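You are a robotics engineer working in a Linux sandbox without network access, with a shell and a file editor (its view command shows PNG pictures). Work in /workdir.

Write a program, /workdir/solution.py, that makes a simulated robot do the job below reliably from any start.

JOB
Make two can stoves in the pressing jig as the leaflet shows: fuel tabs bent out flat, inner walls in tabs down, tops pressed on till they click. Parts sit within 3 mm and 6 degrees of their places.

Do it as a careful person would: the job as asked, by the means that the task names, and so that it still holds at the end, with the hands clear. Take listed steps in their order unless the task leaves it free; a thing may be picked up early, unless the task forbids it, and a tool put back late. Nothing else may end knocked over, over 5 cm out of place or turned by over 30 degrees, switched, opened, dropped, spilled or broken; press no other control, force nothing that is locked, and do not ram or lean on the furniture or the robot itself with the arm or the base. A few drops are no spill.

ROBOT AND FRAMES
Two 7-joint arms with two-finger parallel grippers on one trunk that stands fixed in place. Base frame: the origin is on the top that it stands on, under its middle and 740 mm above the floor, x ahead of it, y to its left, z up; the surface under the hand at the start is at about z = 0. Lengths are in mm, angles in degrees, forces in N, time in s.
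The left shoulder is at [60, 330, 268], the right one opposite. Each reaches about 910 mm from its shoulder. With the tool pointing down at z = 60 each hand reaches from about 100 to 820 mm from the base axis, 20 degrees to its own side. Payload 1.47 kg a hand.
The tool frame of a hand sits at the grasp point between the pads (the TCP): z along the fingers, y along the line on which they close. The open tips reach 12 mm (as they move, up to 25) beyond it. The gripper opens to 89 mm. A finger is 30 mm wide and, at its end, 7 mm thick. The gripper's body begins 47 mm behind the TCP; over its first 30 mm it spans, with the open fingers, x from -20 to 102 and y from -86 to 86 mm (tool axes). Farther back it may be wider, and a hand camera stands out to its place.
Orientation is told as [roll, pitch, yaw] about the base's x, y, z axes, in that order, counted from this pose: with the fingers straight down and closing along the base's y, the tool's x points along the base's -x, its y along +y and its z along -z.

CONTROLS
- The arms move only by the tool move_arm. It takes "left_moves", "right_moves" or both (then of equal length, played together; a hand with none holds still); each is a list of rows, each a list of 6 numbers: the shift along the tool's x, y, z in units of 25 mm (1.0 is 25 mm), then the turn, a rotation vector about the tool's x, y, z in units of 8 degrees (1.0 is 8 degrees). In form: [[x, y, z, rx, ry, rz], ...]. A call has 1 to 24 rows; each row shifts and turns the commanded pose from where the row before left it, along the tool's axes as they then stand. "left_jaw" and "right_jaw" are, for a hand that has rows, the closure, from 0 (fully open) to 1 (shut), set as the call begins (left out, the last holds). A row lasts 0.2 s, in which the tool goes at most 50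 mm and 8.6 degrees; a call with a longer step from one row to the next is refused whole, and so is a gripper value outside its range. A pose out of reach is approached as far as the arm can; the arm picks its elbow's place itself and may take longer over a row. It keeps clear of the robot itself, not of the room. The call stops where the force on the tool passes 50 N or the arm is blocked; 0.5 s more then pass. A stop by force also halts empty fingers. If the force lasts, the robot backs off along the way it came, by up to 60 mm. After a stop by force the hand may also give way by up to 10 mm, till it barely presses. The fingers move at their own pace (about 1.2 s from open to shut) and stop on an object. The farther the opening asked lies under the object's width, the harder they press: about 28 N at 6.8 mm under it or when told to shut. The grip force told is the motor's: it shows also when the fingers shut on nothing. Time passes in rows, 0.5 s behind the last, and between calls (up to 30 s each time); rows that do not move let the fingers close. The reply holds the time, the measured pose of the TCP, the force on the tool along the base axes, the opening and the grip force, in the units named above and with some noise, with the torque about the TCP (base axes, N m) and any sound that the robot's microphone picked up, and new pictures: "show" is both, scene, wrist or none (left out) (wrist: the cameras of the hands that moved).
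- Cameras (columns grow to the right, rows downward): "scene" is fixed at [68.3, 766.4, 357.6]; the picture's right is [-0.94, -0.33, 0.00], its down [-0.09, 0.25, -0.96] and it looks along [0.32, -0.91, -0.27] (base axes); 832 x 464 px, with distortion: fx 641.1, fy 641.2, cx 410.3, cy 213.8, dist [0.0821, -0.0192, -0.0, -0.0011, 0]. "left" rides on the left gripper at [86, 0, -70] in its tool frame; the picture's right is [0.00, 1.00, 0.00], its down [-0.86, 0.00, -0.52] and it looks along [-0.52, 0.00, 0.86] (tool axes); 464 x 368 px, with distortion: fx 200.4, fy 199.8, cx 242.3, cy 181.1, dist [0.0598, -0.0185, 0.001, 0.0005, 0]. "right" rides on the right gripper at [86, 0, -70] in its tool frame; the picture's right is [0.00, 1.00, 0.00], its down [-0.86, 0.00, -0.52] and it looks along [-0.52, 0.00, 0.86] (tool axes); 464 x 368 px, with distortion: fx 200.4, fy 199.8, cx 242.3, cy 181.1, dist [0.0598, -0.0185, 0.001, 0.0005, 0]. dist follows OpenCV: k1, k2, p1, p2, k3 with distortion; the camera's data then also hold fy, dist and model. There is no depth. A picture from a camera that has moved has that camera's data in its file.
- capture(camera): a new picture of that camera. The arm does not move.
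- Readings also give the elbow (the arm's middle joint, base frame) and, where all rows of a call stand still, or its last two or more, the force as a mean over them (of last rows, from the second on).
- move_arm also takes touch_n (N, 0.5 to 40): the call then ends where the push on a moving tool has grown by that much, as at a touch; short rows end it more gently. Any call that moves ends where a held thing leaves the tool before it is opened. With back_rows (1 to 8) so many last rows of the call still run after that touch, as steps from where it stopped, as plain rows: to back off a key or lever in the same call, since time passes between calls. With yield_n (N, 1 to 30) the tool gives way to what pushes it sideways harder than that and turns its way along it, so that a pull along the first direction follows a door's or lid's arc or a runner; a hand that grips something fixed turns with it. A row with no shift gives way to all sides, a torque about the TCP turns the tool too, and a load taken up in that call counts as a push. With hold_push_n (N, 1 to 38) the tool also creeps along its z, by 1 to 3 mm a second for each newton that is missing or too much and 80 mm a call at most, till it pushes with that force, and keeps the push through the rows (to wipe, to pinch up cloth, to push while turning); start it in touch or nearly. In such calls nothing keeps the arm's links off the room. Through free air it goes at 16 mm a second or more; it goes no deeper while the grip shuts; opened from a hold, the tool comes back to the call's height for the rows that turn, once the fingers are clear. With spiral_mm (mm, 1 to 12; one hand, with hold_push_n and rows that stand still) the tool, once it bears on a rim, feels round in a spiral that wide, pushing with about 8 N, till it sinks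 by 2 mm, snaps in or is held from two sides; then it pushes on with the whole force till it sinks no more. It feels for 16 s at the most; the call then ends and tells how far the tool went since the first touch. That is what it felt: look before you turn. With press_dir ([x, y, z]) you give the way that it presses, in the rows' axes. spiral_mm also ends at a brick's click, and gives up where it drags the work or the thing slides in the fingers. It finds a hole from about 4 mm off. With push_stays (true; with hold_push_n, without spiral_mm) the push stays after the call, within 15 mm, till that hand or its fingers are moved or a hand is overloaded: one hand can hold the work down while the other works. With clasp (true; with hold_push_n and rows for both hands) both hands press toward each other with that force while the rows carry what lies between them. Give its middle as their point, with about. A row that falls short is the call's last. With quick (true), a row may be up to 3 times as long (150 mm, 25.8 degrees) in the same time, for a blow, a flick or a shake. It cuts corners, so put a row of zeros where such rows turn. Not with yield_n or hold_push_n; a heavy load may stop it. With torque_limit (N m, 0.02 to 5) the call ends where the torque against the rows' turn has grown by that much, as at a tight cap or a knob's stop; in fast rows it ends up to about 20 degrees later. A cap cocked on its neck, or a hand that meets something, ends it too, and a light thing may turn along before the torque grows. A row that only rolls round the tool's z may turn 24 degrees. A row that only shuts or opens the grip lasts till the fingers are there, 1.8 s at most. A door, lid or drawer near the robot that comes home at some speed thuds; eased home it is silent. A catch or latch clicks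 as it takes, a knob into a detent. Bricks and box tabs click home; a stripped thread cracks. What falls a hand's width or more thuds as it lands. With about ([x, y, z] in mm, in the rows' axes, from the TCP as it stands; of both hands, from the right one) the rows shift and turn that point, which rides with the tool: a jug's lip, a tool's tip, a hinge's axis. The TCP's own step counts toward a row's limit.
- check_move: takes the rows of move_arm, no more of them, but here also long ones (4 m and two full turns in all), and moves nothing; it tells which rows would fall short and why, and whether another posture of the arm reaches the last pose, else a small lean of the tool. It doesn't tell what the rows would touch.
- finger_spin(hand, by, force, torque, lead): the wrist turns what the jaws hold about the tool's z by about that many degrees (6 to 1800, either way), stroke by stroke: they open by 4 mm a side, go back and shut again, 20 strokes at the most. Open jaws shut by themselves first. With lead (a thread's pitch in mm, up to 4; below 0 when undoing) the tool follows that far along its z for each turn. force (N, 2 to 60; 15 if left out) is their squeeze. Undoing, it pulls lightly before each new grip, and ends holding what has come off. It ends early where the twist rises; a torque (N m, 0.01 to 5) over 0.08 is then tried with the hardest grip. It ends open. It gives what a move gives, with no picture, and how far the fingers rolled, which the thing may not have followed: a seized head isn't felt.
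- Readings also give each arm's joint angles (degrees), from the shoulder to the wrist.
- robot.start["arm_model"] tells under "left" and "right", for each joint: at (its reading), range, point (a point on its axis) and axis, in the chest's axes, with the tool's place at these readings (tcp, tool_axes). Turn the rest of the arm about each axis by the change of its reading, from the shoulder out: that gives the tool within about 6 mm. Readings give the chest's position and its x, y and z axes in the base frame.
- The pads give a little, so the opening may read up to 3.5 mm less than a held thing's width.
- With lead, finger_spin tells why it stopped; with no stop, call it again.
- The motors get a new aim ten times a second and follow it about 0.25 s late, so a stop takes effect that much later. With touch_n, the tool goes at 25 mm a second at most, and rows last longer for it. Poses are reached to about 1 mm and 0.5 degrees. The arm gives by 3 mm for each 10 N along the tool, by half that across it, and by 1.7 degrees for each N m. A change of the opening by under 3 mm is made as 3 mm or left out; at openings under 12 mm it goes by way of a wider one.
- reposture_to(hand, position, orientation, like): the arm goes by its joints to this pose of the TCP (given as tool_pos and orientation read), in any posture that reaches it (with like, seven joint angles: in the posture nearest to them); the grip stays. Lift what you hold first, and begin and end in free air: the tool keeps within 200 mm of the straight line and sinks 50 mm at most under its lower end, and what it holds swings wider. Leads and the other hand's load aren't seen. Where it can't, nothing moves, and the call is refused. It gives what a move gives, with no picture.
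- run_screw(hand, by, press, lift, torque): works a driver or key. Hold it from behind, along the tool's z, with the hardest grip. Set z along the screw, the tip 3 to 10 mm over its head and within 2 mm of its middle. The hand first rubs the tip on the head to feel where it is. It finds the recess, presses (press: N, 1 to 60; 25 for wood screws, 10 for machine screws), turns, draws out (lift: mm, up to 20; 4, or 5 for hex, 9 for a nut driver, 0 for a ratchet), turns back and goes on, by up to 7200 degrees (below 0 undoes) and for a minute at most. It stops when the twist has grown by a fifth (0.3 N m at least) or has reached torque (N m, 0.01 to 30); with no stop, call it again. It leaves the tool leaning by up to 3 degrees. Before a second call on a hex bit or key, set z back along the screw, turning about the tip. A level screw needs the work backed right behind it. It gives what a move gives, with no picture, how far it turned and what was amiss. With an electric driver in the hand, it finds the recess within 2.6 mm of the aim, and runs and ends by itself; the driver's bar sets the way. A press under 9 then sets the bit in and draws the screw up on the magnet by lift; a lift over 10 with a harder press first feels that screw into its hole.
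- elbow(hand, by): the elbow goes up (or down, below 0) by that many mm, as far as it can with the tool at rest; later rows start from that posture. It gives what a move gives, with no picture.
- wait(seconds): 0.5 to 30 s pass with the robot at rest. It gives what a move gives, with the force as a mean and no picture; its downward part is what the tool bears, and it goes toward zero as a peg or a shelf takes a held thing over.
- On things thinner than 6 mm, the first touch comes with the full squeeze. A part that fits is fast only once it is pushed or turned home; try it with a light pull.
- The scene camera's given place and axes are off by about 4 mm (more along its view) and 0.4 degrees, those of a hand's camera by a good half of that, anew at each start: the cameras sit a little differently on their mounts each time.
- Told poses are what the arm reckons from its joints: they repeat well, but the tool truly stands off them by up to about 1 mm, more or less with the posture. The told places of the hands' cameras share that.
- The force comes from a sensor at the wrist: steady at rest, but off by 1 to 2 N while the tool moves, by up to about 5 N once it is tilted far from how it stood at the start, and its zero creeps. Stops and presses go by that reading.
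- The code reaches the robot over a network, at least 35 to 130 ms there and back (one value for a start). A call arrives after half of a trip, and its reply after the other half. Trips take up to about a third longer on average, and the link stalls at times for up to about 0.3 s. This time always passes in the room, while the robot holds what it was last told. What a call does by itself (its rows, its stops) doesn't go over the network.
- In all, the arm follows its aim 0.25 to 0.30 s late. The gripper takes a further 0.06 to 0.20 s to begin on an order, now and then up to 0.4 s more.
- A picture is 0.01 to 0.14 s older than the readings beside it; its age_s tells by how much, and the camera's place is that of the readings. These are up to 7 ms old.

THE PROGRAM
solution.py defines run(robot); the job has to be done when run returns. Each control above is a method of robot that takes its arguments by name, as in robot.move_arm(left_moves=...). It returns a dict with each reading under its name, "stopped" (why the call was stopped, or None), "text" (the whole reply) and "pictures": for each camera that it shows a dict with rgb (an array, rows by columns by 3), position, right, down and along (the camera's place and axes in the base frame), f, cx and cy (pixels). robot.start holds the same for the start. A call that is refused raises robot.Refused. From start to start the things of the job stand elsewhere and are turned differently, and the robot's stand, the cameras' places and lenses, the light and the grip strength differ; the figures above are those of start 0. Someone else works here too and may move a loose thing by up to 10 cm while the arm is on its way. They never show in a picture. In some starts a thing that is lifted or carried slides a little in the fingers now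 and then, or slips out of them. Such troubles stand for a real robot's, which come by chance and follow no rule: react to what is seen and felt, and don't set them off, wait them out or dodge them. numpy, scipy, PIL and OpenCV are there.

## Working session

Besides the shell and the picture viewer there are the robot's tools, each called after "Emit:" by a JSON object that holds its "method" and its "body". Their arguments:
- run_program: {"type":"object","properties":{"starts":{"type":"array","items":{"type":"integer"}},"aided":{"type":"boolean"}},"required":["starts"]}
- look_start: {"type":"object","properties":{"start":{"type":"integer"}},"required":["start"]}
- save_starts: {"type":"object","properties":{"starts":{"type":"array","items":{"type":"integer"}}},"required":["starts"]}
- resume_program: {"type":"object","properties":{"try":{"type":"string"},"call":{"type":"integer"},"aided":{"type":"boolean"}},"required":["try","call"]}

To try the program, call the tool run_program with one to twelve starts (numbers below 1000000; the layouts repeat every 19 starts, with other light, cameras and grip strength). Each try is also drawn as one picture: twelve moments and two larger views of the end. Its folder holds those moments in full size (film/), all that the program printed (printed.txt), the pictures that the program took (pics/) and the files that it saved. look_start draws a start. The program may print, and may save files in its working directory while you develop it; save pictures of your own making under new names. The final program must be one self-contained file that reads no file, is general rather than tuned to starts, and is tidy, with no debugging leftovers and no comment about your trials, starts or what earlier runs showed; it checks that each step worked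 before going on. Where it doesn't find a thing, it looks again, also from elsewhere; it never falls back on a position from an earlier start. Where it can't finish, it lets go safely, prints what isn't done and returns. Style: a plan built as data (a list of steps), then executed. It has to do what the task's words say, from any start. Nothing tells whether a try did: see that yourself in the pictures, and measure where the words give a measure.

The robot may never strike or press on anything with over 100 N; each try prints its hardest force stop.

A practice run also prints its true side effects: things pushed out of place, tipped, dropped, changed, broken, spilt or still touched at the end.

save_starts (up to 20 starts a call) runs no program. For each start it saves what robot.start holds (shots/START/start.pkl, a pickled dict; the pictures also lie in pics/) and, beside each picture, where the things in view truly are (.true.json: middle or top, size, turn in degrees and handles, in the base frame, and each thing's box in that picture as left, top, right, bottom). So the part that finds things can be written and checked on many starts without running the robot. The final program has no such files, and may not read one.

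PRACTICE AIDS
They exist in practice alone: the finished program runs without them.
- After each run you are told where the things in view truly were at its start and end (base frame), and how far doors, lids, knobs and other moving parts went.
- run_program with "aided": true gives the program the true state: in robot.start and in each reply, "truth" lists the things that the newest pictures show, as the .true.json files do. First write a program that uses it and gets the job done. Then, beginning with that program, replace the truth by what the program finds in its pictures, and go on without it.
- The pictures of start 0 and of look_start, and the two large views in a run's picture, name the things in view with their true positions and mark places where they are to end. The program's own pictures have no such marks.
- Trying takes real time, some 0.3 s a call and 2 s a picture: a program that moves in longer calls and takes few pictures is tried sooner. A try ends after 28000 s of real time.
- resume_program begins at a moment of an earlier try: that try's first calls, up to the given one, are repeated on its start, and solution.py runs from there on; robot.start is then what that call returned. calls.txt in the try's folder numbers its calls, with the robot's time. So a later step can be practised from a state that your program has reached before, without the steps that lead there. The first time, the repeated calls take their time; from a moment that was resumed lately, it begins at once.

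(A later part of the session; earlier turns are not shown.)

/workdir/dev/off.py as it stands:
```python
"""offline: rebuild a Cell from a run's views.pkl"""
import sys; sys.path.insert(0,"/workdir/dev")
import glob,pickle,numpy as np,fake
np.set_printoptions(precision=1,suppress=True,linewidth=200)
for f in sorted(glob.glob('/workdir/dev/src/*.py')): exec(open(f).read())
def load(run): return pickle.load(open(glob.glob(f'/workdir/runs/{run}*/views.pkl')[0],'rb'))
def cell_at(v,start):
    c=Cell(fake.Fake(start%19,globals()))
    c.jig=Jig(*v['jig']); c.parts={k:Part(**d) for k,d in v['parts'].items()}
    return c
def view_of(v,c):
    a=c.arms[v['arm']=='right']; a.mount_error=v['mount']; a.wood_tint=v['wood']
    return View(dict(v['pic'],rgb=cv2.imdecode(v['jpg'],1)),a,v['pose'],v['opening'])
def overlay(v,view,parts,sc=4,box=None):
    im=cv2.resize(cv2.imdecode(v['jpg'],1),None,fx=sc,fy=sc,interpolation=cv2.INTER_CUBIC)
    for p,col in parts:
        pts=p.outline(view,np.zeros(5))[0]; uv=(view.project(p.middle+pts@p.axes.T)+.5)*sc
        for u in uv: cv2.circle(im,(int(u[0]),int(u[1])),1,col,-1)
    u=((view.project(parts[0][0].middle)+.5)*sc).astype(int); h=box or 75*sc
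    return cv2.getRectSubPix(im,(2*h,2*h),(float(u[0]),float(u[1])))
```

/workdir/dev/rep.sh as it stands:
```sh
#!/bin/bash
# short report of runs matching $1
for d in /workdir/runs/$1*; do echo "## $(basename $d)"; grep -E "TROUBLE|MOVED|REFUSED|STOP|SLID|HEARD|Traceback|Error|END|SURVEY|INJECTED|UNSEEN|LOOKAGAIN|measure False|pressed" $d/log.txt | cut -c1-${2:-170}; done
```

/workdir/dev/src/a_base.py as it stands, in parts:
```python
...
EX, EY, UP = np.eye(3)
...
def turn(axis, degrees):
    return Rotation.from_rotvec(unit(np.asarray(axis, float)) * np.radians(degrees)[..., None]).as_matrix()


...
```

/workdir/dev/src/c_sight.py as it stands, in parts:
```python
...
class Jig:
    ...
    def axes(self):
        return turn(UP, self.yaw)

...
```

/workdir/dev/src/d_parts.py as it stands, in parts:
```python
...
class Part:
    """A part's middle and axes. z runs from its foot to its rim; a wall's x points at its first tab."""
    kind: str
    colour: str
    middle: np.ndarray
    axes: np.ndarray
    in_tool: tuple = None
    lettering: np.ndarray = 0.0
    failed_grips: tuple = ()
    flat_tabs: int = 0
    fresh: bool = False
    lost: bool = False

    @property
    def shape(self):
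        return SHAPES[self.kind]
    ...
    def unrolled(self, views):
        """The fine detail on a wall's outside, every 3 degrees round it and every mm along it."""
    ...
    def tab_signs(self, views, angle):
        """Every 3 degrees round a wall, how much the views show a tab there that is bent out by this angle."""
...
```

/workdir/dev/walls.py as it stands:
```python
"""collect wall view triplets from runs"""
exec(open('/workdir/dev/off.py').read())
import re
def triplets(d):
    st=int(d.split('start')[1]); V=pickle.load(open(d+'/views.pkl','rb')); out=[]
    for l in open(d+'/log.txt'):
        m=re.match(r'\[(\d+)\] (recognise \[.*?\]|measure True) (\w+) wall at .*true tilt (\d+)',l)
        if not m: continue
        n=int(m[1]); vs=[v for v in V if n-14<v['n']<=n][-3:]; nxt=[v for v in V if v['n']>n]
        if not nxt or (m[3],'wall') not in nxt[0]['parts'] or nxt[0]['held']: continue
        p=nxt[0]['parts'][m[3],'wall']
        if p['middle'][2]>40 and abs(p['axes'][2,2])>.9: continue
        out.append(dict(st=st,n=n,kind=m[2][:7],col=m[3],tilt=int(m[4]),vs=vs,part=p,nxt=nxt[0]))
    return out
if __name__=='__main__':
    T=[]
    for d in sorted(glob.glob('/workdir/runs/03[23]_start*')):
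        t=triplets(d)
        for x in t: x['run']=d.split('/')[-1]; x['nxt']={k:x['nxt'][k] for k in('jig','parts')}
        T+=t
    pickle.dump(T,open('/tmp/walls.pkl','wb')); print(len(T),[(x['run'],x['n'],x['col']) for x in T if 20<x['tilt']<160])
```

Emit:
{"method": "run_program", "body": {"starts": [1,4,6,8,2,7,9,11], "aided": true}}

```text
start 1: the program ran to its end; ended at 2355 s after 1718 calls; force stops 0; side effects: none; picture: runs/034_start1/film.png
truly, at the start (base frame, mm): green can bottom middle [441.0, -251.0, 23.0], turned -166.0 degrees; green inner wall middle [265.0, 85.0, 27.0], turned 90.0 degrees; yellow can bottom middle [439.0, -84.0, 23.0], turned -2.0 degrees; yellow inner wall middle [265.0, -295.0, 27.0], turned 90.0 degrees; green can top middle [345.0, 169.0, 27.0], turned 165.0 degrees; yellow can top middle [335.0, -405.0, 27.0], turned -90.0 degrees; three dot green fuel tab middle [257.0, 105.0, 42.0], turned to 25.0 degrees (shut 0.0, open 90.0); one dot green fuel tab middle [251.0, 68.0, 42.0], turned to 25.0 degrees (shut 0.0, open 90.0); one dot yellow fuel tab middle [252.0, -312.0, 42.0], turned to 25.0 degrees (shut 0.0, open 90.0); pressing jig middle [335.0, -105.0, 24.0], turned -90.0 degrees; stove leaflet middle [611.0, -79.0, 133.0], turned -91.0 degrees; stove making board middle [335.0, -105.0, 15.0], turned -90.0 degrees
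truly, at the end (base frame, mm): green can bottom middle [322.0, -41.0, 43.0], turned -163.0 degrees; green inner wall middle [322.0, -40.0, 48.0], turned 63.0 degrees; yellow can bottom middle [323.0, -170.0, 43.0], turned -33.0 degrees; yellow inner wall middle [323.0, -171.0, 48.0], turned 124.0 degrees; green can top middle [322.0, -41.0, 57.0], turned 134.0 degrees; yellow can top middle [323.0, -170.0, 57.0], turned -75.0 degrees; green camp t-shirt middle [596.0, -535.0, 35.0], its own corners (two of the hem, then the upper outer ends) [[677.0, -539.0, 2.0], [601.0, -558.0, 1.0], [580.0, -436.0, 1.0], [657.0, -608.0, 3.0]], the middle of its top edge [504.0, -482.0, 2.0], 17% lying open; checked dish towel middle [636.0, 352.0, 24.0], its own corners [[645.0, 220.0, 1.0], [587.0, 319.0, 1.0], [707.0, 468.0, 1.0], [688.0, 312.0, 14.0]], 19% lying open; cooker leaflet middle [528.0, 805.0, 243.0], turned -90.0 degrees
truly, parts that move: three dot green fuel tab turns from 0 (shut) to 90 (open) degrees: 25 at the start, 25 to 88.2 on the way, 88.2 at the end; one dot green fuel tab turns from 0 (shut) to 90 (open) degrees: 25 at the start, 25 to 92.4 on the way, 92.3 at the end; one dot yellow fuel tab turns from 0 (shut) to 90 (open) degrees: 25 at the start, 25 to 89.4 on the way, 89.4 at the end; three dot yellow fuel tab turns from 0 (shut) to 90 (open) degrees: 25 at the start, 25 to 88.1 on the way, 88.1 at the end; two dot yellow fuel tab turns from 0 (shut) to 90 (open) degrees: 25 at the start, 25 to 87.8 on the way, 87.8 at the end; two dot green fuel tab turns from 0 (shut) to 90 (open) degrees: 25 at the start, 25 to 92.4 on the way, 92.4 at the end
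Trouble at 'seat the green bottom in its well': the green bottom slipped out of the fingers
Trouble at 'put the green wall into its bottom': the green wall slipped out of the fingers
Trouble at 'put the green wall into its bottom': the green wall does not sit in its place

start 4: the program ran to its end; ended at 1267 s after 897 calls; force stops 0; side effects: none; picture: runs/034_start4/film.png
truly, at the start (base frame, mm): green can bottom middle [442.0, -112.0, 23.0], turned 80.0 degrees; green inner wall middle [209.0, 252.0, 27.0], turned 16.0 degrees; yellow can bottom middle [441.0, 137.0, 23.0], turned 67.0 degrees; yellow inner wall middle [194.0, -169.0, 27.0], turned -66.0 degrees; green can top middle [311.0, 379.0, 27.0], turned -54.0 degrees; yellow can top middle [335.0, -255.0, 27.0], turned -90.0 degrees; pressing jig middle [335.0, 45.0, 24.0], turned -90.0 degrees; checked dish towel middle [636.0, 502.0, 24.0], its own corners [[645.0, 370.0, 1.0], [587.0, 469.0, 1.0], [707.0, 618.0, 1.0], [689.0, 461.0, 14.0]], 19% lying open; stove leaflet middle [604.0, 52.0, 133.0], turned -89.0 degrees; stove making board middle [335.0, 45.0, 15.0], turned -90.0 degrees
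truly, at the end (base frame, mm): green can bottom middle [331.0, 111.0, 43.0], turned 81.0 degrees; green inner wall middle [392.0, -166.0, 27.0], turned 83.0 degrees; yellow can bottom middle [329.0, -19.0, 43.0], turned 69.0 degrees; yellow inner wall middle [402.0, -117.0, 30.0], turned -141.0 degrees; green can top middle [311.0, 379.0, 27.0], turned -54.0 degrees; yellow can top middle [335.0, -255.0, 27.0], turned -90.0 degrees; green camp t-shirt middle [596.0, -385.0, 35.0], its own corners (two of the hem, then the upper outer ends) [[677.0, -390.0, 2.0], [601.0, -408.0, 1.0], [580.0, -286.0, 1.0], [657.0, -458.0, 3.0]], the middle of its top edge [504.0, -333.0, 2.0], 17% lying open; checked dish towel middle [636.0, 502.0, 24.0], its own corners [[645.0, 370.0, 1.0], [587.0, 469.0, 1.0], [707.0, 618.0, 1.0], [689.0, 461.0, 14.0]], 19% lying open; cooker leaflet middle [529.0, 955.0, 243.0], turned -90.0 degrees
truly, parts that move: one dot green fuel tab turns from 0 (shut) to 90 (open) degrees: 25 at the start, 25 to 92.4 on the way, 92.4 at the end; two dot green fuel tab turns from 0 (shut) to 90 (open) degrees: 25 at the start, 25 to 87.5 on the way, 87.5 at the end; two dot yellow fuel tab turns from 0 (shut) to 90 (open) degrees: 25 at the start, 25 to 25 on the way, 25 at the end; one dot yellow fuel tab turns from 0 (shut) to 90 (open) degrees: 25 at the start, 25 to 25 on the way, 25 at the end; three dot green fuel tab turns from 0 (shut) to 90 (open) degrees: 25 at the start, 25 to 92.5 on the way, 92.5 at the end; three dot yellow fuel tab turns from 0 (shut) to 90 (open) degrees: 25 at the start, 25 to 25 on the way, 25 at the end
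Trouble at 'turn the green wall tabs down': the green wall slipped out of the fingers
Trouble at 'turn the green wall tabs down': no hand gets at the green wall
Trouble at 'turn the green wall tabs down': no hand gets at the green wall
Trouble at 'turn the yellow wall tabs down': the yellow wall slipped out of the fingers
Trouble at 'turn the yellow wall tabs down': no hand gets at the yellow wall
Trouble at 'turn the yellow wall tabs down': no hand gets at the yellow wall
Trouble at 'turn the yellow wall tabs down': no hand gets at the yellow wall
Trouble at 'turn the yellow wall tabs down': no hand gets at the yellow wall
Trouble at 'turn the yellow wall tabs down': no hand gets at the yellow wall
Not done: turn the yellow wall tabs down; bend tab 1 of the yellow wall flat; bend tab 2 of the yellow wall flat; bend tab 3 of the yellow wall flat; put the green wall into its bottom; put the yellow wall into its bottom; put the green top on; press the green top till it clicks; put the yellow top on; press the yellow top till it clicks

start 6: the program ran to its end; ended at 2023 s after 1476 calls; force stops 0; side effects: none; picture: runs/034_start6/film.png
truly, at the start (base frame, mm): green can bottom middle [397.0, -114.0, 23.0], turned 148.0 degrees; green inner wall middle [124.0, 45.0, 24.0], turned 170.0 degrees; yellow can bottom middle [339.0, 62.0, 23.0], turned 103.0 degrees; yellow inner wall middle [215.0, -345.0, 27.0], turned 90.0 degrees; green can top middle [262.0, 212.0, 27.0], turned -31.0 degrees; yellow can top middle [285.0, -455.0, 27.0], turned -90.0 degrees; stove leaflet middle [552.0, -100.0, 133.0], turned -90.0 degrees; pressing jig middle [285.0, -155.0, 24.0], turned -90.0 degrees; stove making board middle [285.0, -155.0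, 15.0], turned -90.0 degrees; checked dish towel middle [586.0, 302.0, 24.0], its own corners [[595.0, 170.0, 1.0], [537.0, 269.0, 1.0], [657.0, 418.0, 1.0], [638.0, 261.0, 14.0]], 19% lying open
truly, at the end (base frame, mm): green can bottom middle [276.0, -92.0, 43.0], turned 148.0 degrees; green inner wall middle [276.0, -92.0, 48.0], turned 49.0 degrees; yellow can bottom middle [274.0, -222.0, 43.0], turned 117.0 degrees; yellow inner wall middle [274.0, -222.0, 48.0], turned 35.0 degrees; green can top middle [276.0, -92.0, 57.0], turned -46.0 degrees; yellow can top middle [274.0, -222.0, 57.0], turned 0.0 degrees; green camp t-shirt middle [546.0, -585.0, 35.0], its own corners (two of the hem, then the upper outer ends) [[627.0, -589.0, 2.0], [551.0, -608.0, 1.0], [530.0, -486.0, 1.0], [607.0, -658.0, 3.0]], the middle of its top edge [454.0, -533.0, 2.0], 17% lying open; checked dish towel middle [586.0, 302.0, 24.0], its own corners [[595.0, 170.0, 1.0], [537.0, 269.0, 1.0], [657.0, 418.0, 1.0], [638.0, 261.0, 14.0]], 19% lying open; cooker leaflet middle [478.0, 755.0, 243.0], turned -90.0 degrees
truly, parts that move: three dot green fuel tab turns from 0 (shut) to 90 (open) degrees: 25 at the start, 25 to 92.7 on the way, 92.7 at the end; one dot yellow fuel tab turns from 0 (shut) to 90 (open) degrees: 25 at the start, 25 to 92.5 on the way, 92.5 at the end; three dot yellow fuel tab turns from 0 (shut) to 90 (open) degrees: 25 at the start, 25 to 88.9 on the way, 88.9 at the end; two dot yellow fuel tab turns from 0 (shut) to 90 (open) degrees: 25 at the start, 25 to 92.6 on the way, 92.6 at the end; one dot green fuel tab turns from 0 (shut) to 90 (open) degrees: 25 at the start, 25 to 92.6 on the way, 92.6 at the end; two dot green fuel tab turns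 from 0 (shut) to 90 (open) degrees: 25 at the start, 25 to 89.3 on the way, 89.3 at the end
Trouble at 'turn the green wall tabs down': the green wall slipped out of the fingers
Trouble at 'put the green top on': the green top slipped out of the fingers

start 8: the program ran to its end; ended at 2276 s after 1685 calls; force stops 0; side effects: none; picture: runs/034_start8/film.png
truly, at the start (base frame, mm): green can bottom middle [425.0, -152.0, 23.0], turned -113.0 degrees; green inner wall middle [265.0, 235.0, 27.0], turned 90.0 degrees; yellow can bottom middle [421.0, 255.0, 23.0], turned 176.0 degrees; yellow inner wall middle [176.0, -152.0, 25.0], turned 116.0 degrees; green can top middle [303.0, 411.0, 27.0], turned 98.0 degrees; yellow can top middle [335.0, -255.0, 27.0], turned -90.0 degrees; two dot green fuel tab middle [287.0, 232.0, 42.0], turned to 25.0 degrees (shut 0.0, open 90.0); one dot green fuel tab middle [251.0, 218.0, 42.0], turned to 25.0 degrees (shut 0.0, open 90.0); stove leaflet middle [611.0, 123.0, 133.0], turned -90.0 degrees; pressing jig middle [335.0, 45.0, 24.0], turned -90.0 degrees; stove making board middle [335.0, 45.0, 15.0], turned -90.0 degrees; checked dish towel middle [636.0, 502.0, 24.0], its own corners [[645.0, 370.0, 1.0], [587.0, 469.0, 1.0], [707.0, 618.0, 1.0], [689.0, 461.0, 14.0]], 19% lying open
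truly, at the end (base frame, mm): green can bottom middle [293.0, 110.0, 43.0], turned -109.0 degrees; green inner wall middle [389.0, -166.0, 27.0], turned -160.0 degrees; yellow can bottom middle [291.0, -19.0, 43.0], turned 109.0 degrees; yellow inner wall middle [361.0, 252.0, 27.0], turned -166.0 degrees; green can top middle [302.0, 411.0, 27.0], turned 98.0 degrees; yellow can top middle [334.0, -255.0, 27.0], turned -90.0 degrees; green camp t-shirt middle [596.0, -385.0, 35.0], its own corners (two of the hem, then the upper outer ends) [[677.0, -390.0, 2.0], [601.0, -408.0, 1.0], [580.0, -286.0, 1.0], [657.0, -458.0, 3.0]], the middle of its top edge [504.0, -333.0, 2.0], 17% lying open; checked dish towel middle [636.0, 502.0, 24.0], its own corners [[645.0, 370.0, 1.0], [587.0, 469.0, 1.0], [707.0, 618.0, 1.0], [689.0, 461.0, 14.0]], 19% lying open; two dot yellow fuel tab middle [358.0, 274.0, 42.0], turned to 25.0 degrees (shut 0.0, open 90.0); one dot yellow fuel tab middle [379.0, 244.0, 42.0], turned to -0.2 degrees (shut 0.0, open 90.0); three dot yellow fuel tab middle [344.0, 241.0, 42.0], turned to -5.0 degrees (shut 0.0, open 90.0); three dot green fuel tab middle [365.0, -166.0, 15.0], turned to 87.9 degrees (shut 0.0, open 90.0)
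truly, parts that move: two dot green fuel tab turns from 0 (shut) to 90 (open) degrees: 25 at the start, 25 to 92.6 on the way, 92.6 at the end; one dot green fuel tab turns from 0 (shut) to 90 (open) degrees: 25 at the start, 25 to 89.2 on the way, 89.2 at the end; three dot green fuel tab turns from 0 (shut) to 90 (open) degrees: 25 at the start, 25 to 87.9 on the way, 87.9 at the end; three dot yellow fuel tab turns from 0 (shut) to 90 (open) degrees: 25 at the start, -5 to 25 on the way, -5 at the end; two dot yellow fuel tab turns from 0 (shut) to 90 (open) degrees: 25 at the start, 25 to 25 on the way, 25 at the end; one dot yellow fuel tab turns from 0 (shut) to 90 (open) degrees: 25 at the start, -0.2 to 25 on the way, -0.2 at the end
Trouble at 'bend tab 1 of the yellow wall flat': the yellow wall slipped out of the fingers
Trouble at 'bend tab 1 of the yellow wall flat': a tab of the yellow wall does not go flat
Trouble at 'bend tab 1 of the yellow wall flat': a tab of the yellow wall does not go flat
Trouble at 'bend tab 1 of the yellow wall flat': a tab of the yellow wall does not go flat
Trouble at 'bend tab 1 of the yellow wall flat': a tab of the yellow wall does not go flat
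Trouble at 'bend tab 1 of the yellow wall flat': more bending would push the board out of its place
Not done: bend tab 1 of the yellow wall flat; bend tab 2 of the yellow wall flat; bend tab 3 of the yellow wall flat; put the green wall into its bottom; put the yellow wall into its bottom; put the green top on; press the green top till it clicks; put the yellow top on; press the yellow top till it clicks

start 2: the program ran to its end; ended at 2245 s after 1552 calls; force stops 0; side effects: none; picture: runs/034_start2/film.png
truly, at the start (base frame, mm): green can bottom middle [440.0, -101.0, 23.0], turned -13.0 degrees; green inner wall middle [199.0, 26.0, 27.0], turned 81.0 degrees; yellow can bottom middle [444.0, 5.0, 23.0], turned -169.0 degrees; yellow inner wall middle [194.0, -329.0, 27.0], turned -177.0 degrees; green can top middle [319.0, 274.0, 18.0], turned -155.0 degrees; yellow can top middle [335.0, -455.0, 27.0], turned -90.0 degrees; stove leaflet middle [604.0, -136.0, 133.0], turned -92.0 degrees; pressing jig middle [335.0, -155.0, 24.0], turned -90.0 degrees; stove making board middle [335.0, -155.0, 15.0], turned -90.0 degrees; two dot green fuel tab middle [220.0, 20.0, 42.0], turned to 25.0 degrees (shut 0.0, open 90.0); checked dish towel middle [636.0, 302.0, 24.0], its own corners [[645.0, 170.0, 1.0], [587.0, 269.0, 1.0], [707.0, 418.0, 1.0], [688.0, 262.0, 14.0]], 19% lying open
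truly, at the end (base frame, mm): green can bottom middle [325.0, -91.0, 43.0], turned 2.0 degrees; green inner wall middle [326.0, -91.0, 48.0], turned 70.0 degrees; yellow can bottom middle [325.0, -221.0, 43.0], turned 171.0 degrees; yellow inner wall middle [325.0, -221.0, 48.0], turned -70.0 degrees; green can top middle [325.0, -91.0, 57.0], turned 115.0 degrees; yellow can top middle [325.0, -221.0, 57.0], turned -89.0 degrees; green camp t-shirt middle [596.0, -585.0, 35.0], its own corners (two of the hem, then the upper outer ends) [[677.0, -589.0, 2.0], [601.0, -608.0, 1.0], [580.0, -486.0, 1.0], [657.0, -658.0, 3.0]], the middle of its top edge [504.0, -532.0, 2.0], 17% lying open
truly, parts that move: two dot green fuel tab turns from 0 (shut) to 90 (open) degrees: 25 at the start, 25 to 87.9 on the way, 87.9 at the end; one dot green fuel tab turns from 0 (shut) to 90 (open) degrees: 25 at the start, 25 to 92.7 on the way, 92.7 at the end; three dot green fuel tab turns from 0 (shut) to 90 (open) degrees: 25 at the start, 25 to 88.3 on the way, 88.3 at the end; three dot yellow fuel tab turns from 0 (shut) to 90 (open) degrees: 25 at the start, 25 to 88.5 on the way, 88.5 at the end; two dot yellow fuel tab turns from 0 (shut) to 90 (open) degrees: 25 at the start, 25 to 88.6 on the way, 88.6 at the end; one dot yellow fuel tab turns from 0 (shut) to 90 (open) degrees: 25 at the start, 25 to 88.4 on the way, 88.4 at the end
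Trouble at 'seat the yellow bottom in its well': the yellow bottom slipped out of the fingers
Trouble at 'bend tab 2 of the green wall flat': the green wall slipped out of the fingers

start 7: the program ran to its end; ended at 2004 s after 1451 calls; force stops 0; side effects: none; picture: runs/034_start7/film.png
truly, at the start (base frame, mm): green can bottom middle [432.0, -252.0, 23.0], turned 152.0 degrees; green inner wall middle [265.0, 135.0, 27.0], turned 90.0 degrees; yellow can bottom middle [365.0, 143.0, 23.0], turned -78.0 degrees; yellow inner wall middle [265.0, -245.0, 27.0], turned 90.0 degrees; green can top middle [347.0, 357.0, 18.0], turned 166.0 degrees; yellow can top middle [335.0, -355.0, 27.0], turned -90.0 degrees; two dot green fuel tab middle [287.0, 132.0, 42.0], turned to 25.0 degrees (shut 0.0, open 90.0); three dot green fuel tab middle [257.0, 155.0, 42.0], turned to 25.0 degrees (shut 0.0, open 90.0); pressing jig middle [335.0, -55.0, 24.0], turned -90.0 degrees; stove making board middle [335.0, -55.0, 15.0], turned -90.0 degrees; stove leaflet middle [609.0, -98.0, 133.0], turned -91.0 degrees; one dot yellow fuel tab middle [251.0, -262.0, 42.0], turned to 25.0 degrees (shut 0.0, open 90.0)
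truly, at the end (base frame, mm): green can bottom middle [323.0, 10.0, 43.0], turned -133.0 degrees; green can top middle [403.0, 376.0, 18.0], turned 165.0 degrees; yellow can top middle [335.0, -355.0, 27.0], turned -90.0 degrees; green camp t-shirt middle [596.0, -485.0, 35.0], its own corners (two of the hem, then the upper outer ends) [[677.0, -490.0, 2.0], [601.0, -508.0, 1.0], [580.0, -386.0, 1.0], [657.0, -558.0, 3.0]], the middle of its top edge [504.0, -433.0, 2.0], 17% lying open; checked dish towel middle [636.0, 402.0, 24.0], its own corners [[645.0, 270.0, 1.0], [587.0, 369.0, 1.0], [707.0, 518.0, 1.0], [689.0, 361.0, 14.0]], 19% lying open
truly, parts that move: two dot green fuel tab turns from 0 (shut) to 90 (open) degrees: 25 at the start, 25 to 87.8 on the way, 87.8 at the end; three dot green fuel tab turns from 0 (shut) to 90 (open) degrees: 25 at the start, 25 to 88.2 on the way, 88.2 at the end; one dot yellow fuel tab turns from 0 (shut) to 90 (open) degrees: 25 at the start, 25 to 92.8 on the way, 92.8 at the end; one dot green fuel tab turns from 0 (shut) to 90 (open) degrees: 25 at the start, 25 to 92.3 on the way, 92.3 at the end; three dot yellow fuel tab turns from 0 (shut) to 90 (open) degrees: 25 at the start, 25 to 88.4 on the way, 88.4 at the end; two dot yellow fuel tab turns from 0 (shut) to 90 (open) degrees: 25 at the start, 25 to 92.4 on the way, 92.4 at the end
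Trouble at 'turn the yellow wall tabs down': the yellow wall slipped out of the fingers
Trouble at 'put the yellow wall into its bottom': the yellow wall slipped out of the fingers
Trouble at 'put the green top on': no hand gets at the green top
Trouble at 'put the green top on': no hand gets at the green top
Trouble at 'put the green top on': no hand gets at the green top
Trouble at 'put the green top on': no hand gets at the green top
Trouble at 'put the green top on': no hand gets at the green top
Trouble at 'put the green top on': no hand gets at the green top
Not done: put the green top on; press the green top till it clicks; put the yellow top on; press the yellow top till it clicks

start 9: the program ran to its end; ended at 1895 s after 1420 calls; force stops 0; side effects: none; picture: runs/034_start9/film.png
truly, at the start (base frame, mm): green can bottom middle [358.0, -245.0, 23.0], turned -157.0 degrees; green inner wall middle [221.0, 149.0, 27.0], turned 107.0 degrees; yellow can bottom middle [442.0, -77.0, 23.0], turned 159.0 degrees; yellow inner wall middle [192.0, -262.0, 27.0], turned 179.0 degrees; green can top middle [317.0, 219.0, 27.0], turned 41.0 degrees; yellow can top middle [335.0, -355.0, 27.0], turned -90.0 degrees; stove leaflet middle [609.0, -42.0, 133.0], turned -90.0 degrees; three dot green fuel tab middle [208.0, 166.0, 42.0], turned to 25.0 degrees (shut 0.0, open 90.0); pressing jig middle [335.0, -55.0, 24.0], turned -90.0 degrees; stove making board middle [335.0, -55.0, 15.0], turned -90.0 degrees; one dot yellow fuel tab middle [209.0, -276.0, 42.0], turned to 25.0 degrees (shut 0.0, open 90.0); checked dish towel middle [636.0, 402.0, 24.0], its own corners [[645.0, 270.0, 1.0], [587.0, 369.0, 1.0], [707.0, 518.0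, 1.0], [689.0, 361.0, 14.0]], 19% lying open
truly, at the end (base frame, mm): green can bottom middle [324.0, 11.0, 43.0], turned -142.0 degrees; yellow can bottom middle [323.0, -121.0, 43.0], turned 171.0 degrees; yellow inner wall middle [323.0, -120.0, 48.0], turned 76.0 degrees; green can top middle [324.0, 11.0, 57.0], turned 2.0 degrees; yellow can top middle [323.0, -121.0, 57.0], turned -15.0 degrees; green camp t-shirt middle [596.0, -485.0, 35.0], its own corners (two of the hem, then the upper outer ends) [[677.0, -490.0, 2.0], [601.0, -508.0, 1.0], [580.0, -386.0, 1.0], [657.0, -558.0, 3.0]], the middle of its top edge [504.0, -433.0, 2.0], 17% lying open; checked dish towel middle [636.0, 402.0, 24.0], its own corners [[645.0, 270.0, 1.0], [587.0, 369.0, 1.0], [707.0, 518.0, 1.0], [689.0, 361.0, 14.0]], 19% lying open; cooker leaflet middle [529.0, 855.0, 243.0], turned -90.0 degrees
truly, parts that move: three dot green fuel tab turns from 0 (shut) to 90 (open) degrees: 25 at the start, 25 to 93 on the way, 93 at the end; one dot yellow fuel tab turns from 0 (shut) to 90 (open) degrees: 25 at the start, 25 to 88.3 on the way, 88.3 at the end; one dot green fuel tab turns from 0 (shut) to 90 (open) degrees: 25 at the start, 25 to 89.2 on the way, 89.2 at the end; two dot yellow fuel tab turns from 0 (shut) to 90 (open) degrees: 25 at the start, 25 to 87.8 on the way, 87.8 at the end; three dot yellow fuel tab turns from 0 (shut) to 90 (open) degrees: 25 at the start, 25 to 88 on the way, 88 at the end; two dot green fuel tab turns from 0 (shut) to 90 (open) degrees: 25 at the start, 25 to 88.5 on the way, 88.5 at the end
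Trouble at 'turn the yellow wall tabs down': the yellow wall slipped out of the fingers
Trouble at 'put the green top on': the green top slipped out of the fingers

start 11: the program ran to its end; ended at 2888 s after 2043 calls; force stops 0; side effects: none; picture: runs/034_start11/film.png
truly, at the start (base frame, mm): green can bottom middle [395.0, -255.0, 23.0], turned -90.0 degrees; green inner wall middle [265.0, 135.0, 27.0], turned 90.0 degrees; yellow can bottom middle [351.0, 155.0, 23.0], turned -166.0 degrees; yellow inner wall middle [188.0, -230.0, 27.0], turned 61.0 degrees; green can top middle [338.0, 329.0, 24.0], turned -96.0 degrees; yellow can top middle [315.0, -235.0, 27.0], turned 69.0 degrees; stove leaflet middle [608.0, -60.0, 133.0], turned -91.0 degrees; pressing jig middle [335.0, -55.0, 24.0], turned -90.0 degrees; stove making board middle [335.0, -55.0, 15.0], turned -90.0 degrees; two dot green fuel tab middle [287.0, 132.0, 42.0], turned to 25.0 degrees (shut 0.0, open 90.0); one dot green fuel tab middle [251.0, 118.0, 42.0], turned to 25.0 degrees (shut 0.0, open 90.0); checked dish towel middle [636.0, 402.0, 24.0], its own corners [[645.0, 270.0, 1.0], [587.0, 369.0, 1.0], [707.0, 518.0, 1.0], [689.0, 361.0, 14.0]], 19% lying open
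truly, at the end (base frame, mm): green can bottom middle [308.0, 11.0, 43.0], turned -74.0 degrees; green inner wall middle [308.0, 11.0, 48.0], turned 97.0 degrees; yellow can bottom middle [313.0, -121.0, 43.0], turned 137.0 degrees; yellow inner wall middle [313.0, -121.0, 48.0], turned 24.0 degrees; green can top middle [308.0, 11.0, 57.0], turned 143.0 degrees; yellow can top middle [313.0, -121.0, 57.0], turned 68.0 degrees; green camp t-shirt middle [596.0, -485.0, 35.0], its own corners (two of the hem, then the upper outer ends) [[677.0, -490.0, 2.0], [601.0, -508.0, 1.0], [580.0, -386.0, 1.0], [657.0, -558.0, 3.0]], the middle of its top edge [504.0, -433.0, 2.0], 17% lying open; checked dish towel middle [636.0, 402.0, 24.0], its own corners [[645.0, 270.0, 1.0], [587.0, 369.0, 1.0], [707.0, 518.0, 1.0], [689.0, 361.0, 14.0]], 19% lying open
truly, parts that move: two dot green fuel tab turns from 0 (shut) to 90 (open) degrees: 25 at the start, 25 to 92.4 on the way, 92.4 at the end; one dot green fuel tab turns from 0 (shut) to 90 (open) degrees: 25 at the start, 25 to 93 on the way, 93 at the end; three dot green fuel tab turns from 0 (shut) to 90 (open) degrees: 25 at the start, 25 to 88.6 on the way, 88.6 at the end; one dot yellow fuel tab turns from 0 (shut) to 90 (open) degrees: 25 at the start, 25 to 89.7 on the way, 89.7 at the end; three dot yellow fuel tab turns from 0 (shut) to 90 (open) degrees: 25 at the start, 25 to 89.5 on the way, 89.5 at the end; two dot yellow fuel tab turns from 0 (shut) to 90 (open) degrees: 25 at the start, 25 to 93 on the way, 93 at the end
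Trouble at 'bend tab 2 of the green wall flat': the green wall does not sit in the fingers as it should
Trouble at 'bend tab 3 of the green wall flat': the green wall slipped out of the fingers
Trouble at 'bend tab 2 of the yellow wall flat': the wall's rim did not meet the jig where it should
Trouble at 'bend tab 3 of the yellow wall flat': the yellow wall slipped out of the fingers
```

```bash
cd /workdir/dev
./rep.sh 034_start[478] 200 | grep -v -E "REFUSED|SURVEY|pressed|HEARD snap|END"
```

```text
## 034_start4
[294] STOP move_arm stopped in row 6 (left hand): the force on the tool changed by as much as w [([208.7, 232.8, 43.6], [-0.2, -29.9, 87.9], [-0.2, 0.0, 0.8])]
[298] INJECTED DROP green wall [209.7 252.2 117.7]
[300] TROUBLE the green wall slipped out of the fingers
[300] LOOKAGAIN
[392] TROUBLE no hand gets at the green wall
[405] TROUBLE no hand gets at the green wall
[788] INJECTED DROP yellow wall [390.7 -39.8 210.2]
[789] HEARD thud
[790] TROUBLE the yellow wall slipped out of the fingers
[828] TROUBLE no hand gets at the yellow wall
[840] TROUBLE no hand gets at the yellow wall
[853] TROUBLE no hand gets at the yellow wall
[866] TROUBLE no hand gets at the yellow wall
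[879] TROUBLE no hand gets at the yellow wall
## 034_start7
[88] MOVED green can top since 87 [347.0, 357.0, 18.0] [403.0, 376.0, 18.0] tilt 0
[755] INJECTED DROP yellow wall [ 264.1 -245.   118.7]
[757] TROUBLE the yellow wall slipped out of the fingers
[1167] SLID [ 2.1  0.  -3.6] 0.0deg green wall at [321.   11.7 111.6] tilt 179.8 | err [-1.  -0.3 -0.4] true tilt 178 az err -2 tabs [92.3, 88.2, 87.8]
[1235] INJECTED DROP yellow wall [ 324.1 -118.6  118. ]
[1237] TROUBLE the yellow wall slipped out of the fingers
[1388] TROUBLE no hand gets at the green top
[1400] TROUBLE no hand gets at the green top
[1412] TROUBLE no hand gets at the green top
[1424] TROUBLE no hand gets at the green top
[1436] TROUBLE no hand gets at the green top
[1448] TROUBLE no hand gets at the green top
## 034_start8
[500] SLID [ 3.6  0.  -5.6] 0.0deg green wall at [418.1  48.5  94.5] tilt 152.0 | err [0.1 0.5 0.5] true tilt 152 az err -2 tabs [89.2, 25.0, 25.0]
[698] SLID [-1.8  0.  -2.6] 0.0deg green wall at [412.5  46.   92.7] tilt 152.2 | err [-0.5  1.  -0.3] true tilt 151 az err 1 tabs [89.2, 49.2, 92.6]
[843] INJECTED DROP yellow wall [393.3 255.2 118.5]
[844] HEARD thud
[845] TROUBLE the yellow wall slipped out of the fingers
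[1096] TROUBLE a tab of the yellow wall does not go flat
[1295] TROUBLE a tab of the yellow wall does not go flat
[1478] TROUBLE a tab of the yellow wall does not go flat
[1654] TROUBLE a tab of the yellow wall does not go flat
[1682] TROUBLE more bending would push the board out of its place
```

```bash
cd /workdir/dev && grep -v -E "nudge|REFUSED" ../runs/034_start8/log.txt | awk '/INJECTED/{f=1} f' | cut -c1-190 | head -24; echo; grep -v -E "nudge|REFUSED" ../runs/034_start7/log.txt | grep -E "green top" | cut -c1-190 | head -20
```

```text
[843] INJECTED DROP yellow wall [393.3 255.2 118.5]
[844] HEARD thud
[845] TROUBLE the yellow wall slipped out of the fingers
[845] ===== bend tab 1 of the yellow wall flat 1203.5
[845] SURVEY
[883]   refit 3 found 0.29 yellow wall at [359.9 306.1  26.8] tilt 75.5 | err [-2.1  5.1 -3.2] true tilt 90
[883]   refit 3 found 0.72 yellow wall at [362.5 301.5  30.4] tilt 90.2 | err [0.5 0.5 0.4] true tilt 90
[883] recognise [364. 300.  26.] yellow wall at [362.5 301.5  30.4] tilt 90.2 | err [0.5 0.5 0.4] true tilt 90
[887]   refit 1 found 0.84 yellow wall at [362.7 301.1  30.5] tilt 90.1 | err [0.7 0.1 0.5] true tilt 90
[890] hold left yellow wall 42.7 rpy [ -0.   -0.2 -57.1] [ 8.9 -0.  16. ] [  3.9  -8.1   2.9 161.7   1.9  26.2 127.9]
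[897] hold right yellow wall 42.3 rpy [-65.   -0.1 180. ] [-0.2 -0.  21.2] [ 23.   -6.4   5.5 143.2  92.2  53.2 -40.9]
[904] pic with yellow wall at [353.1 254.9  52.3] tilt 179.9 | err [ 0.1 -0.1  0.3] true tilt 1 az err 24 tabs [0.1, -2.8, 25.0]
[904]   refit 1 found 0.86 yellow wall at [353.  255.1  52. ] tilt 179.7 | err [ 0.   0.1 -0. ] true tilt 1 az err 24 tabs [0.1, -2.8, 25.0]
[904]   refit 1 found 0.86 yellow wall at [353.1 255.   51.9] tilt 179.9 | err [ 0.1  0.  -0.1] true tilt 1 az err 24 tabs [0.1, -2.8, 25.0]
[904]   refit 1 found 0.86 yellow wall at [353.1 255.1  51.9] tilt 179.9 | err [ 0.1  0.1 -0.1] true tilt 1 az err 24 tabs [0.1, -2.8, 25.0]
[905] held over [352.7 254.9  34.2] last seen [353.0, 255.0, 34.0]
[926]   refit 3 found 0.76 yellow wall at [354.  255.8  26.7] tilt 179.5 | err [ 1.   0.8 -0.3] true tilt 1 az err 24 tabs [-0.2, -2.8, 25.0]
[926] measure True yellow wall at [354.  255.8  26.7] tilt 180.0 | err [ 1.   0.8 -0.3] true tilt 1 az err 24 tabs [-0.2, -2.8, 25.0]
[932]   refit 1 found 0.80 yellow wall at [353.3 254.6  26.7] tilt 180.0 | err [ 0.3 -0.4 -0.3] true tilt 1 az err 24 tabs [-0.2, -2.8, 25.0]
[937] hold left yellow wall 42.3 rpy [-0.  -0.  27.4] [-0.  -0.  19.5] [  15.    -9.1   -1.   162.7   -0.5   26.5 -138.2]
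[942] pic with yellow wall at [410.6  44.6  89.9] tilt 152.1 | err [ 0.6  0.6 -0.1] true tilt 28 az err 24 tabs [-0.2, -3.0, 25.0]
[942]   refit 1 found 0.74 yellow wall at [410.7  42.9  90.4] tilt 152.4 | err [ 0.7 -1.1  0.4] true tilt 28 az err 24 tabs [-0.2, -3.0, 25.0]
[942]   refit 1 found 0.69 yellow wall at [410.7  43.   90.2] tilt 152.1 | err [ 0.7 -1.   0.2] true tilt 28 az err 24 tabs [-0.2, -3.0, 25.0]
[942]   refit 1 found 0.66 yellow wall at [410.7  43.   90.3] tilt 152.1 | err [ 0.7 -1.   0.3] true tilt 28 az err 24 tabs [-0.2, -3.0, 25.0]

[193]   refit 3 found 0.82 green top at [402.7 376.7  17.3] tilt 0.9 | err [-0.3  0.7 -0.7] true tilt 0
[193] recognise [396. 356.  26.] green top at [402.7 376.7  17.3] tilt 0.0 | err [-0.3  0.7 -0.7] true tilt 0
[1327]   refit 3 found 0.87 green top at [402.7 376.6  17.2] tilt 1.3 | err [-0.3  0.6 -0.8] true tilt 0
[1327] recognise [400. 356.  26.] green top at [402.7 376.5  17.1] tilt 0.0 | err [-0.3  0.5 -0.9] true tilt 0
[1352]   refit 3 found 0.43 green top at [322.7   9.3  45.7] tilt 10.7 | err [ -80.3 -366.7   27.7] true tilt 0
[1352] recognise [324.  12.  26.] green top at [322.7   9.3  45.7] tilt 10.7 | err [ -80.3 -366.7   27.7] true tilt 0
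[1376] ===== put the green top on 1914.2
[1388]   refit 3 found 0.47 green top at [322.6   9.7  45.6] tilt 8.8 | err [ -80.4 -366.3   27.6] true tilt 0
[1388] measure True green top at [322.6   9.7  45.6] tilt 8.8 | err [ -80.4 -366.3   27.6] true tilt 0
[1388] TROUBLE no hand gets at the green top
[1389] ===== put the green top on 1928.8
[1400]   refit 3 found 0.54 green top at [322.4   9.9  45.9] tilt 8.5 | err [ -80.6 -366.1   27.9] true tilt 0
[1400] measure True green top at [322.4   9.9  45.9] tilt 8.5 | err [ -80.6 -366.1   27.9] true tilt 0
[1400] TROUBLE no hand gets at the green top
[1401] ===== put the green top on 1943.0
[1412]   refit 3 found 0.51 green top at [322.1   9.7  45.8] tilt 7.9 | err [ -80.9 -366.3   27.8] true tilt 0
[1412] measure True green top at [322.1   9.7  45.8] tilt 7.9 | err [ -80.9 -366.3   27.8] true tilt 0
[1412] TROUBLE no hand gets at the green top
[1413] ===== put the green top on 1955.9
[1424]   refit 3 found 0.50 green top at [321.9  10.   45.9] tilt 7.9 | err [ -81.1 -366.    27.9] true tilt 0
```

```bash
cd /workdir/dev; grep -E "recognise|measure|SURVEY|====|TROUBLE" ../runs/034_start7/log.txt | awk -F'[][]' '$2>=1235 && $2<=1376' | cut -c1-170; echo; grep -E "recognise|measure|SURVEY|====|TROUBLE|hold|STOP" ../runs/034_start1/log.txt | awk '/INJECTED|put the green wall/{f=1} f' | cut -c1-170 | head -34; echo; grep -E "recognise|measure|SURVEY|====|TROUBLE|hold|STOP|REFUSED" ../runs/034_start4/log.txt | awk -F'[][]' '($2>=360 && $2<=440)||($2>=788 && $2<=845)' | cut -c1-210
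```

```text
[1237] TROUBLE the yellow wall slipped out of the fingers
[1237] ===== put the yellow wall into its bottom 1727.0
[1237] SURVEY
[1262] SURVEY
[1288] SURVEY
[1327] recognise [400. 356.  26.] green top at [402.7 376.5  17.1] tilt 0.0 | err [-0.3  0.5 -0.9] true tilt 0
[1340] recognise [ 332. -344.   26.] yellow top at [ 334.2 -354.7   26.5] tilt 0.0 | err [-0.8  0.3 -0.5] true tilt 0
[1352] recognise [324.  12.  26.] green top at [322.7   9.3  45.7] tilt 10.7 | err [ -80.3 -366.7   27.7] true tilt 0
[1364] recognise [ 324. -120.   26.] yellow top at [ 324.1 -119.3   46.2] tilt 6.6 | err [-10.9 235.7  19.2] true tilt 0
[1376] measure True yellow wall at [ 323.7 -120.1   48. ] tilt 179.3 | err [-0.3 -0.1  0. ] true tilt 180 az err -3 tabs [92.8, 88.4, 92.4]
[1376] ===== put the green top on 1914.2

[1065] ===== put the green wall into its bottom 1453.1
[1077] measure True green bottom at [322.7 -41.4  42.3] tilt 0.6 | err [-0.3 -0.4 -0.7] true tilt 0
[1089] measure True green wall at [399.9  83.7  27. ] tilt 180.0 | err [-1.1 -0.3  0. ] true tilt 180 az err 2 tabs [92.3, 88.1, 92.4]
[1098] hold left green wall 42.5 rpy [  0.  -0. 165.] [-0.4  0.  33.4] [ 34.2   7.7   1.7 139.1  -0.5  33.1  21.3]
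[1102] TROUBLE the green wall slipped out of the fingers
[1102] ===== put the green wall into its bottom 1501.5
[1114] measure True green bottom at [322.7 -41.5  42.1] tilt 0.6 | err [-0.3 -0.5 -0.9] true tilt 0
[1114] SURVEY
[1152] recognise [452.  96.  26.] green wall at [450.7  93.7  30.8] tilt 89.2 | err [-0.3  0.7  0.8] true tilt 90
[1163] hold left green wall 42.5 rpy [-15.    0.8  34.4] [ 8.6 -0.  20.3] [  26.6   10.7    3.5  142.3   25.3   15.1 -139.2]
[1170] hold right green wall 42.5 rpy [-65.   -0.1 180. ] [-0.  0. 20.] [ 23.4  -6.2   5.  143.2  92.5  53.5 -41.4]
[1199] measure True green wall at [ 372.6 -315.8   26.4] tilt 180.0 | err [-0.4  0.2 -0.6] true tilt 180 az err 2 tabs [92.3, 88.1, 92.4]
[1208] hold right green wall 42.5 rpy [-0. -0. 30.] [-0.7  0.  32.5] [  2.  -10.2   0.6 160.7   0.   29.3 152.6]
[1248] measure False green wall at [324.6 -40.6  60.9] tilt 179.9 | err [ 1.6 -0.6 12.9] true tilt 180 az err 13 tabs [92.3, 88.2, 92.4]
[1248] TROUBLE the green wall does not sit in its place
[1249] ===== put the green wall into its bottom 1715.9
[1260] measure False green wall at [324.6 -40.7  60.9] tilt 179.9 | err [ 1.6 -0.7 12.9] true tilt 180 az err 13 tabs [92.3, 88.2, 92.4]
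[1260] SURVEY
[1288] SURVEY
[1314] SURVEY
[1353] recognise [340. 160.  26.] green top at [343.9 168.5  26.5] tilt 0.0 | err [-0.1 -0.5 -0.5] true tilt 0
[1366] recognise [ 408. -424.   26.] yellow top at [ 415.7 -436.5   26.1] tilt 0.0 | err [-0.3  0.5 -0.9] true tilt 0
[1379] recognise [324. -40.  26.] None
[1391] recognise [ 324. -172.   26.] yellow bottom at [ 323.  -169.1   42.2] tilt 0.0 | err [-1.  -0.1 -0.8] true tilt 0
[1405] recognise [232. 164.  26.] yellow wall at [224.1 175.6  26.6] tilt 180.0 | err [-0.9 -0.4 -0.4] true tilt 180 az err 0 tabs [89.4, 88.1, 87.8]
[1417] measure True green wall at [322.4 -40.5  48. ] tilt 179.4 | err [-0.6 -0.5  0. ] true tilt 180 az err 13 tabs [92.3, 88.2, 92.4]
[1417] ===== put the yellow wall into its bottom 1951.3
[1431] measure True yellow bottom at [ 323.8 -169.    42.1] tilt 0.3 | err [-0.2  0.  -0.9] true tilt 0
[1444] measure True yellow wall at [224.  175.6  26.8] tilt 180.0 | err [-1.  -0.4 -0.2] true tilt 180 az err 0 tabs [89.4, 88.1, 87.8]
[1453] hold left yellow wall 42.5 rpy [  0.  -0. -30.] [-0.5  0.  32.9] [  44.9  -31.8   -2.4  177.3   -2.1   34.4 -165.6]
[1494] measure True yellow wall at [ 322.4 -171.3   47.9] tilt 179.4 | err [-0.6 -0.3 -0.1] true tilt 180 az err 1 tabs [89.4, 88.1, 87.8]
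[1494] ===== put the green top on 2055.1
[1506] measure True green wall at [322.6 -40.6  48.1] tilt 179.6 | err [-0.4 -0.6  0.1] true tilt 180 az err 13 tabs [92.3, 88.2, 92.4]
[1518] measure True green top at [343.9 168.4  26.5] tilt 0.0 | err [-0.1 -0.6 -0.5] true tilt 0

[364] recognise [132. 252.  26.] green wall at [131.7 249.8  21.2] tilt 90.3 | err [-0.3 -0.2  0.2] true tilt 90
[377] measure True yellow wall at [ 194.4 -168.6   26.5] tilt 0.0 | err [ 0.4  0.4 -0.5] true tilt 0 az err 1 tabs [25.0, 25.0, 25.0]
[377] ===== turn the green wall tabs down 553.1
[390] measure True green wall at [131.8 249.9  21.3] tilt 90.3 | err [-0.2 -0.1  0.3] true tilt 90
[392] REFUSED reposture_to right [143.1 243.3 136.8] [ 71.7  37.8   0.   80.3  26.3  79.1 -38.1] it found no way there; nothing moved
[392] REFUSED reposture_to right [143.1 243.3 136.8] [ 71.7  37.8   0.   80.3  26.3  79.1 -38.1] it found no way there; nothing moved
[392] REFUSED reposture_to right [143.1 243.3 136.8] [ 71.7  37.8   0.   80.3  26.3  79.1 -38.1] it found no way there; nothing moved
[392] REFUSED reposture_to right [143.1 243.3 136.8] [ 71.7  37.8   0.   80.3  26.3  79.1 -38.1] it found no way there; nothing moved
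[392] REFUSED reposture_to right [143.1 243.3 136.8] [ 71.7  37.8   0.   80.3  26.3  79.1 -38.1] it found no way there; nothing moved
[392] REFUSED reposture_to right [143.1 243.3 136.8] [ 71.7  37.8   0.   80.3  26.3  79.1 -38.1] it found no way there; nothing moved
[392] REFUSED reposture_to right [143.1 243.3 136.8] [ 71.7  37.8   0.   80.3  26.3  79.1 -38.1] it found no way there; nothing moved
[392] REFUSED reposture_to right [143.1 243.3 136.8] [ 71.7  37.8   0.   80.3  26.3  79.1 -38.1] it found no way there; nothing moved
[392] TROUBLE no hand gets at the green wall
[392] ===== turn the green wall tabs down 587.9
[403] measure True green wall at [131.7 249.8  21.3] tilt 90.2 | err [-0.3 -0.2  0.3] true tilt 90
[405] REFUSED reposture_to right [143.  243.1 136.8] [ 71.7  37.7   0.   80.5  26.3  79.  -38.2] it found no way there; nothing moved
[405] REFUSED reposture_to right [143.  243.1 136.8] [ 71.7  37.7   0.   80.5  26.3  79.  -38.2] it found no way there; nothing moved
[405] REFUSED reposture_to right [143.  243.1 136.8] [ 71.7  37.7   0.   80.5  26.3  79.  -38.2] it found no way there; nothing moved
[405] REFUSED reposture_to right [143.  243.1 136.8] [ 71.7  37.7   0.   80.5  26.3  79.  -38.2] it found no way there; nothing moved
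[405] REFUSED reposture_to right [143.  243.1 136.8] [ 71.7  37.7   0.   80.5  26.3  79.  -38.2] it found no way there; nothing moved
[405] REFUSED reposture_to right [143.  243.1 136.8] [ 71.7  37.7   0.   80.5  26.3  79.  -38.2] it found no way there; nothing moved
[405] REFUSED reposture_to right [143.  243.1 136.8] [ 71.7  37.7   0.   80.5  26.3  79.  -38.2] it found no way there; nothing moved
[405] REFUSED reposture_to right [143.  243.1 136.8] [ 71.7  37.7   0.   80.5  26.3  79.  -38.2] it found no way there; nothing moved
[405] TROUBLE no hand gets at the green wall
[405] ===== turn the green wall tabs down 620.4
[416] measure True green wall at [131.6 249.9  21.1] tilt 90.1 | err [-0.4 -0.1  0.1] true tilt 90
[425] hold left green wall 42.4 rpy [-30.   -0.1 -79.3] [ 9.   0.  20.1] [ 20.9 -25.9   0.  177.8  18.6  55.8 107.1]
[434] hold right green wall 42.8 rpy [-65.   -0.2 179.9] [-0.  -0.  19.3] [ 23.3  -6.2   5.2 143.   92.1  53.3 -40.8]
[790] TROUBLE the yellow wall slipped out of the fingers
[790] ===== turn the yellow wall tabs down 1142.7
[790] SURVEY
[828] recognise [ 404. -120.   26.] yellow wall at [ 402.8 -116.1   30. ] tilt 89.2 | err [ 0.8  0.9 -0. ] true tilt 90
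[828] TROUBLE no hand gets at the yellow wall
[829] ===== turn the yellow wall tabs down 1198.1
[840] measure True yellow wall at [ 402.5 -116.    30.3] tilt 90.5 | err [0.5 1.  0.3] true tilt 90
[840] TROUBLE no hand gets at the yellow wall
[841] ===== turn the yellow wall tabs down 1216.2
```

```bash
cd /workdir/dev && sed -i "s/03\[23\]_start/03[234]_start/" walls.py && cat > /tmp/a.py <<'E'
exec(open('/workdir/dev/walls.py').read().split("if __name__")[0])
rows=[]
for d in sorted(glob.glob('/workdir/runs/034_start*')):
    T=triplets(d)
    for i,x in enumerate(T):
        if not 40<x['tilt']<140: continue
        prev=[y for y in T[:i] if y['col']==x['col']][-1]
        c=cell_at(x['nxt'],x['st']); p=Part(**x['part']); views=[view_of(v,c) for v in x['vs']]; let=prev['part']['lettering']; r=[]
        for flip in (0,180):
            wall=replace(p,axes=p.axes@turn(EX,flip))
            s=np.maximum(wall.tab_signs(views,25),wall.tab_signs(views,90)); seen=wall.unrolled(views)
            lk=np.array([np.sum(np.roll(seen,-i,0)*let) for i in range(120)])/np.linalg.norm(seen)/np.linalg.norm(let)
            r+=[round(float(sum(np.roll(s,-40*k) for k in range(3)).max()),2),round(float(lk.max()),2)]
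        print(d[-7:],x['n'],x['col'],x['tilt'],r)
        if x['st']==8:
            rows.append(np.hstack([overlay(v,view,[(p,(255,0,0))],sc=4,box=200) for v,view in zip(x['vs'],views)]))
            ims=[cv2.resize(np.clip(128+60*a/a.std(),0,255).astype(np.uint8).T[::-1],(600,155)) for a in (let,p.unrolled(views))]
            rows.append(np.hstack(ims)[...,None].repeat(3,2))
cv2.imwrite('/tmp/a.png',np.vstack(rows)[...,::-1])
E
python3 /tmp/a.py
```

```text
_start1 1152 green 90 [1.22, 0.73, 0.33, -0.01]
start11 664 green 87 [0.54, 0.26, 0.64, 0.1]
start11 1346 yellow 90 [0.72, 0.69, 0.65, 0.04]
_start2 488 green 90 [0.78, 0.55, 0.77, 0.04]
_start4 364 green 90 [0.39, 0.4, 0.86, 0.09]
_start4 390 green 90 [0.32, 0.84, 0.74, 0.13]
_start4 403 green 90 [0.3, 0.93, 0.77, 0.13]
_start4 416 green 90 [0.39, 0.96, 0.77, 0.12]
_start4 828 yellow 90 [0.46, 0.38, 0.44, 0.13]
_start4 840 yellow 90 [0.26, 0.67, 0.57, 0.1]
_start4 853 yellow 90 [0.26, 0.83, 0.46, 0.07]
_start4 866 yellow 90 [0.28, 0.92, 0.49, 0.07]
_start6 350 green 90 [0.83, 0.22, 0.67, 0.07]
_start8 883 yellow 90 [0.65, 0.11, 0.54, 0.12]
```

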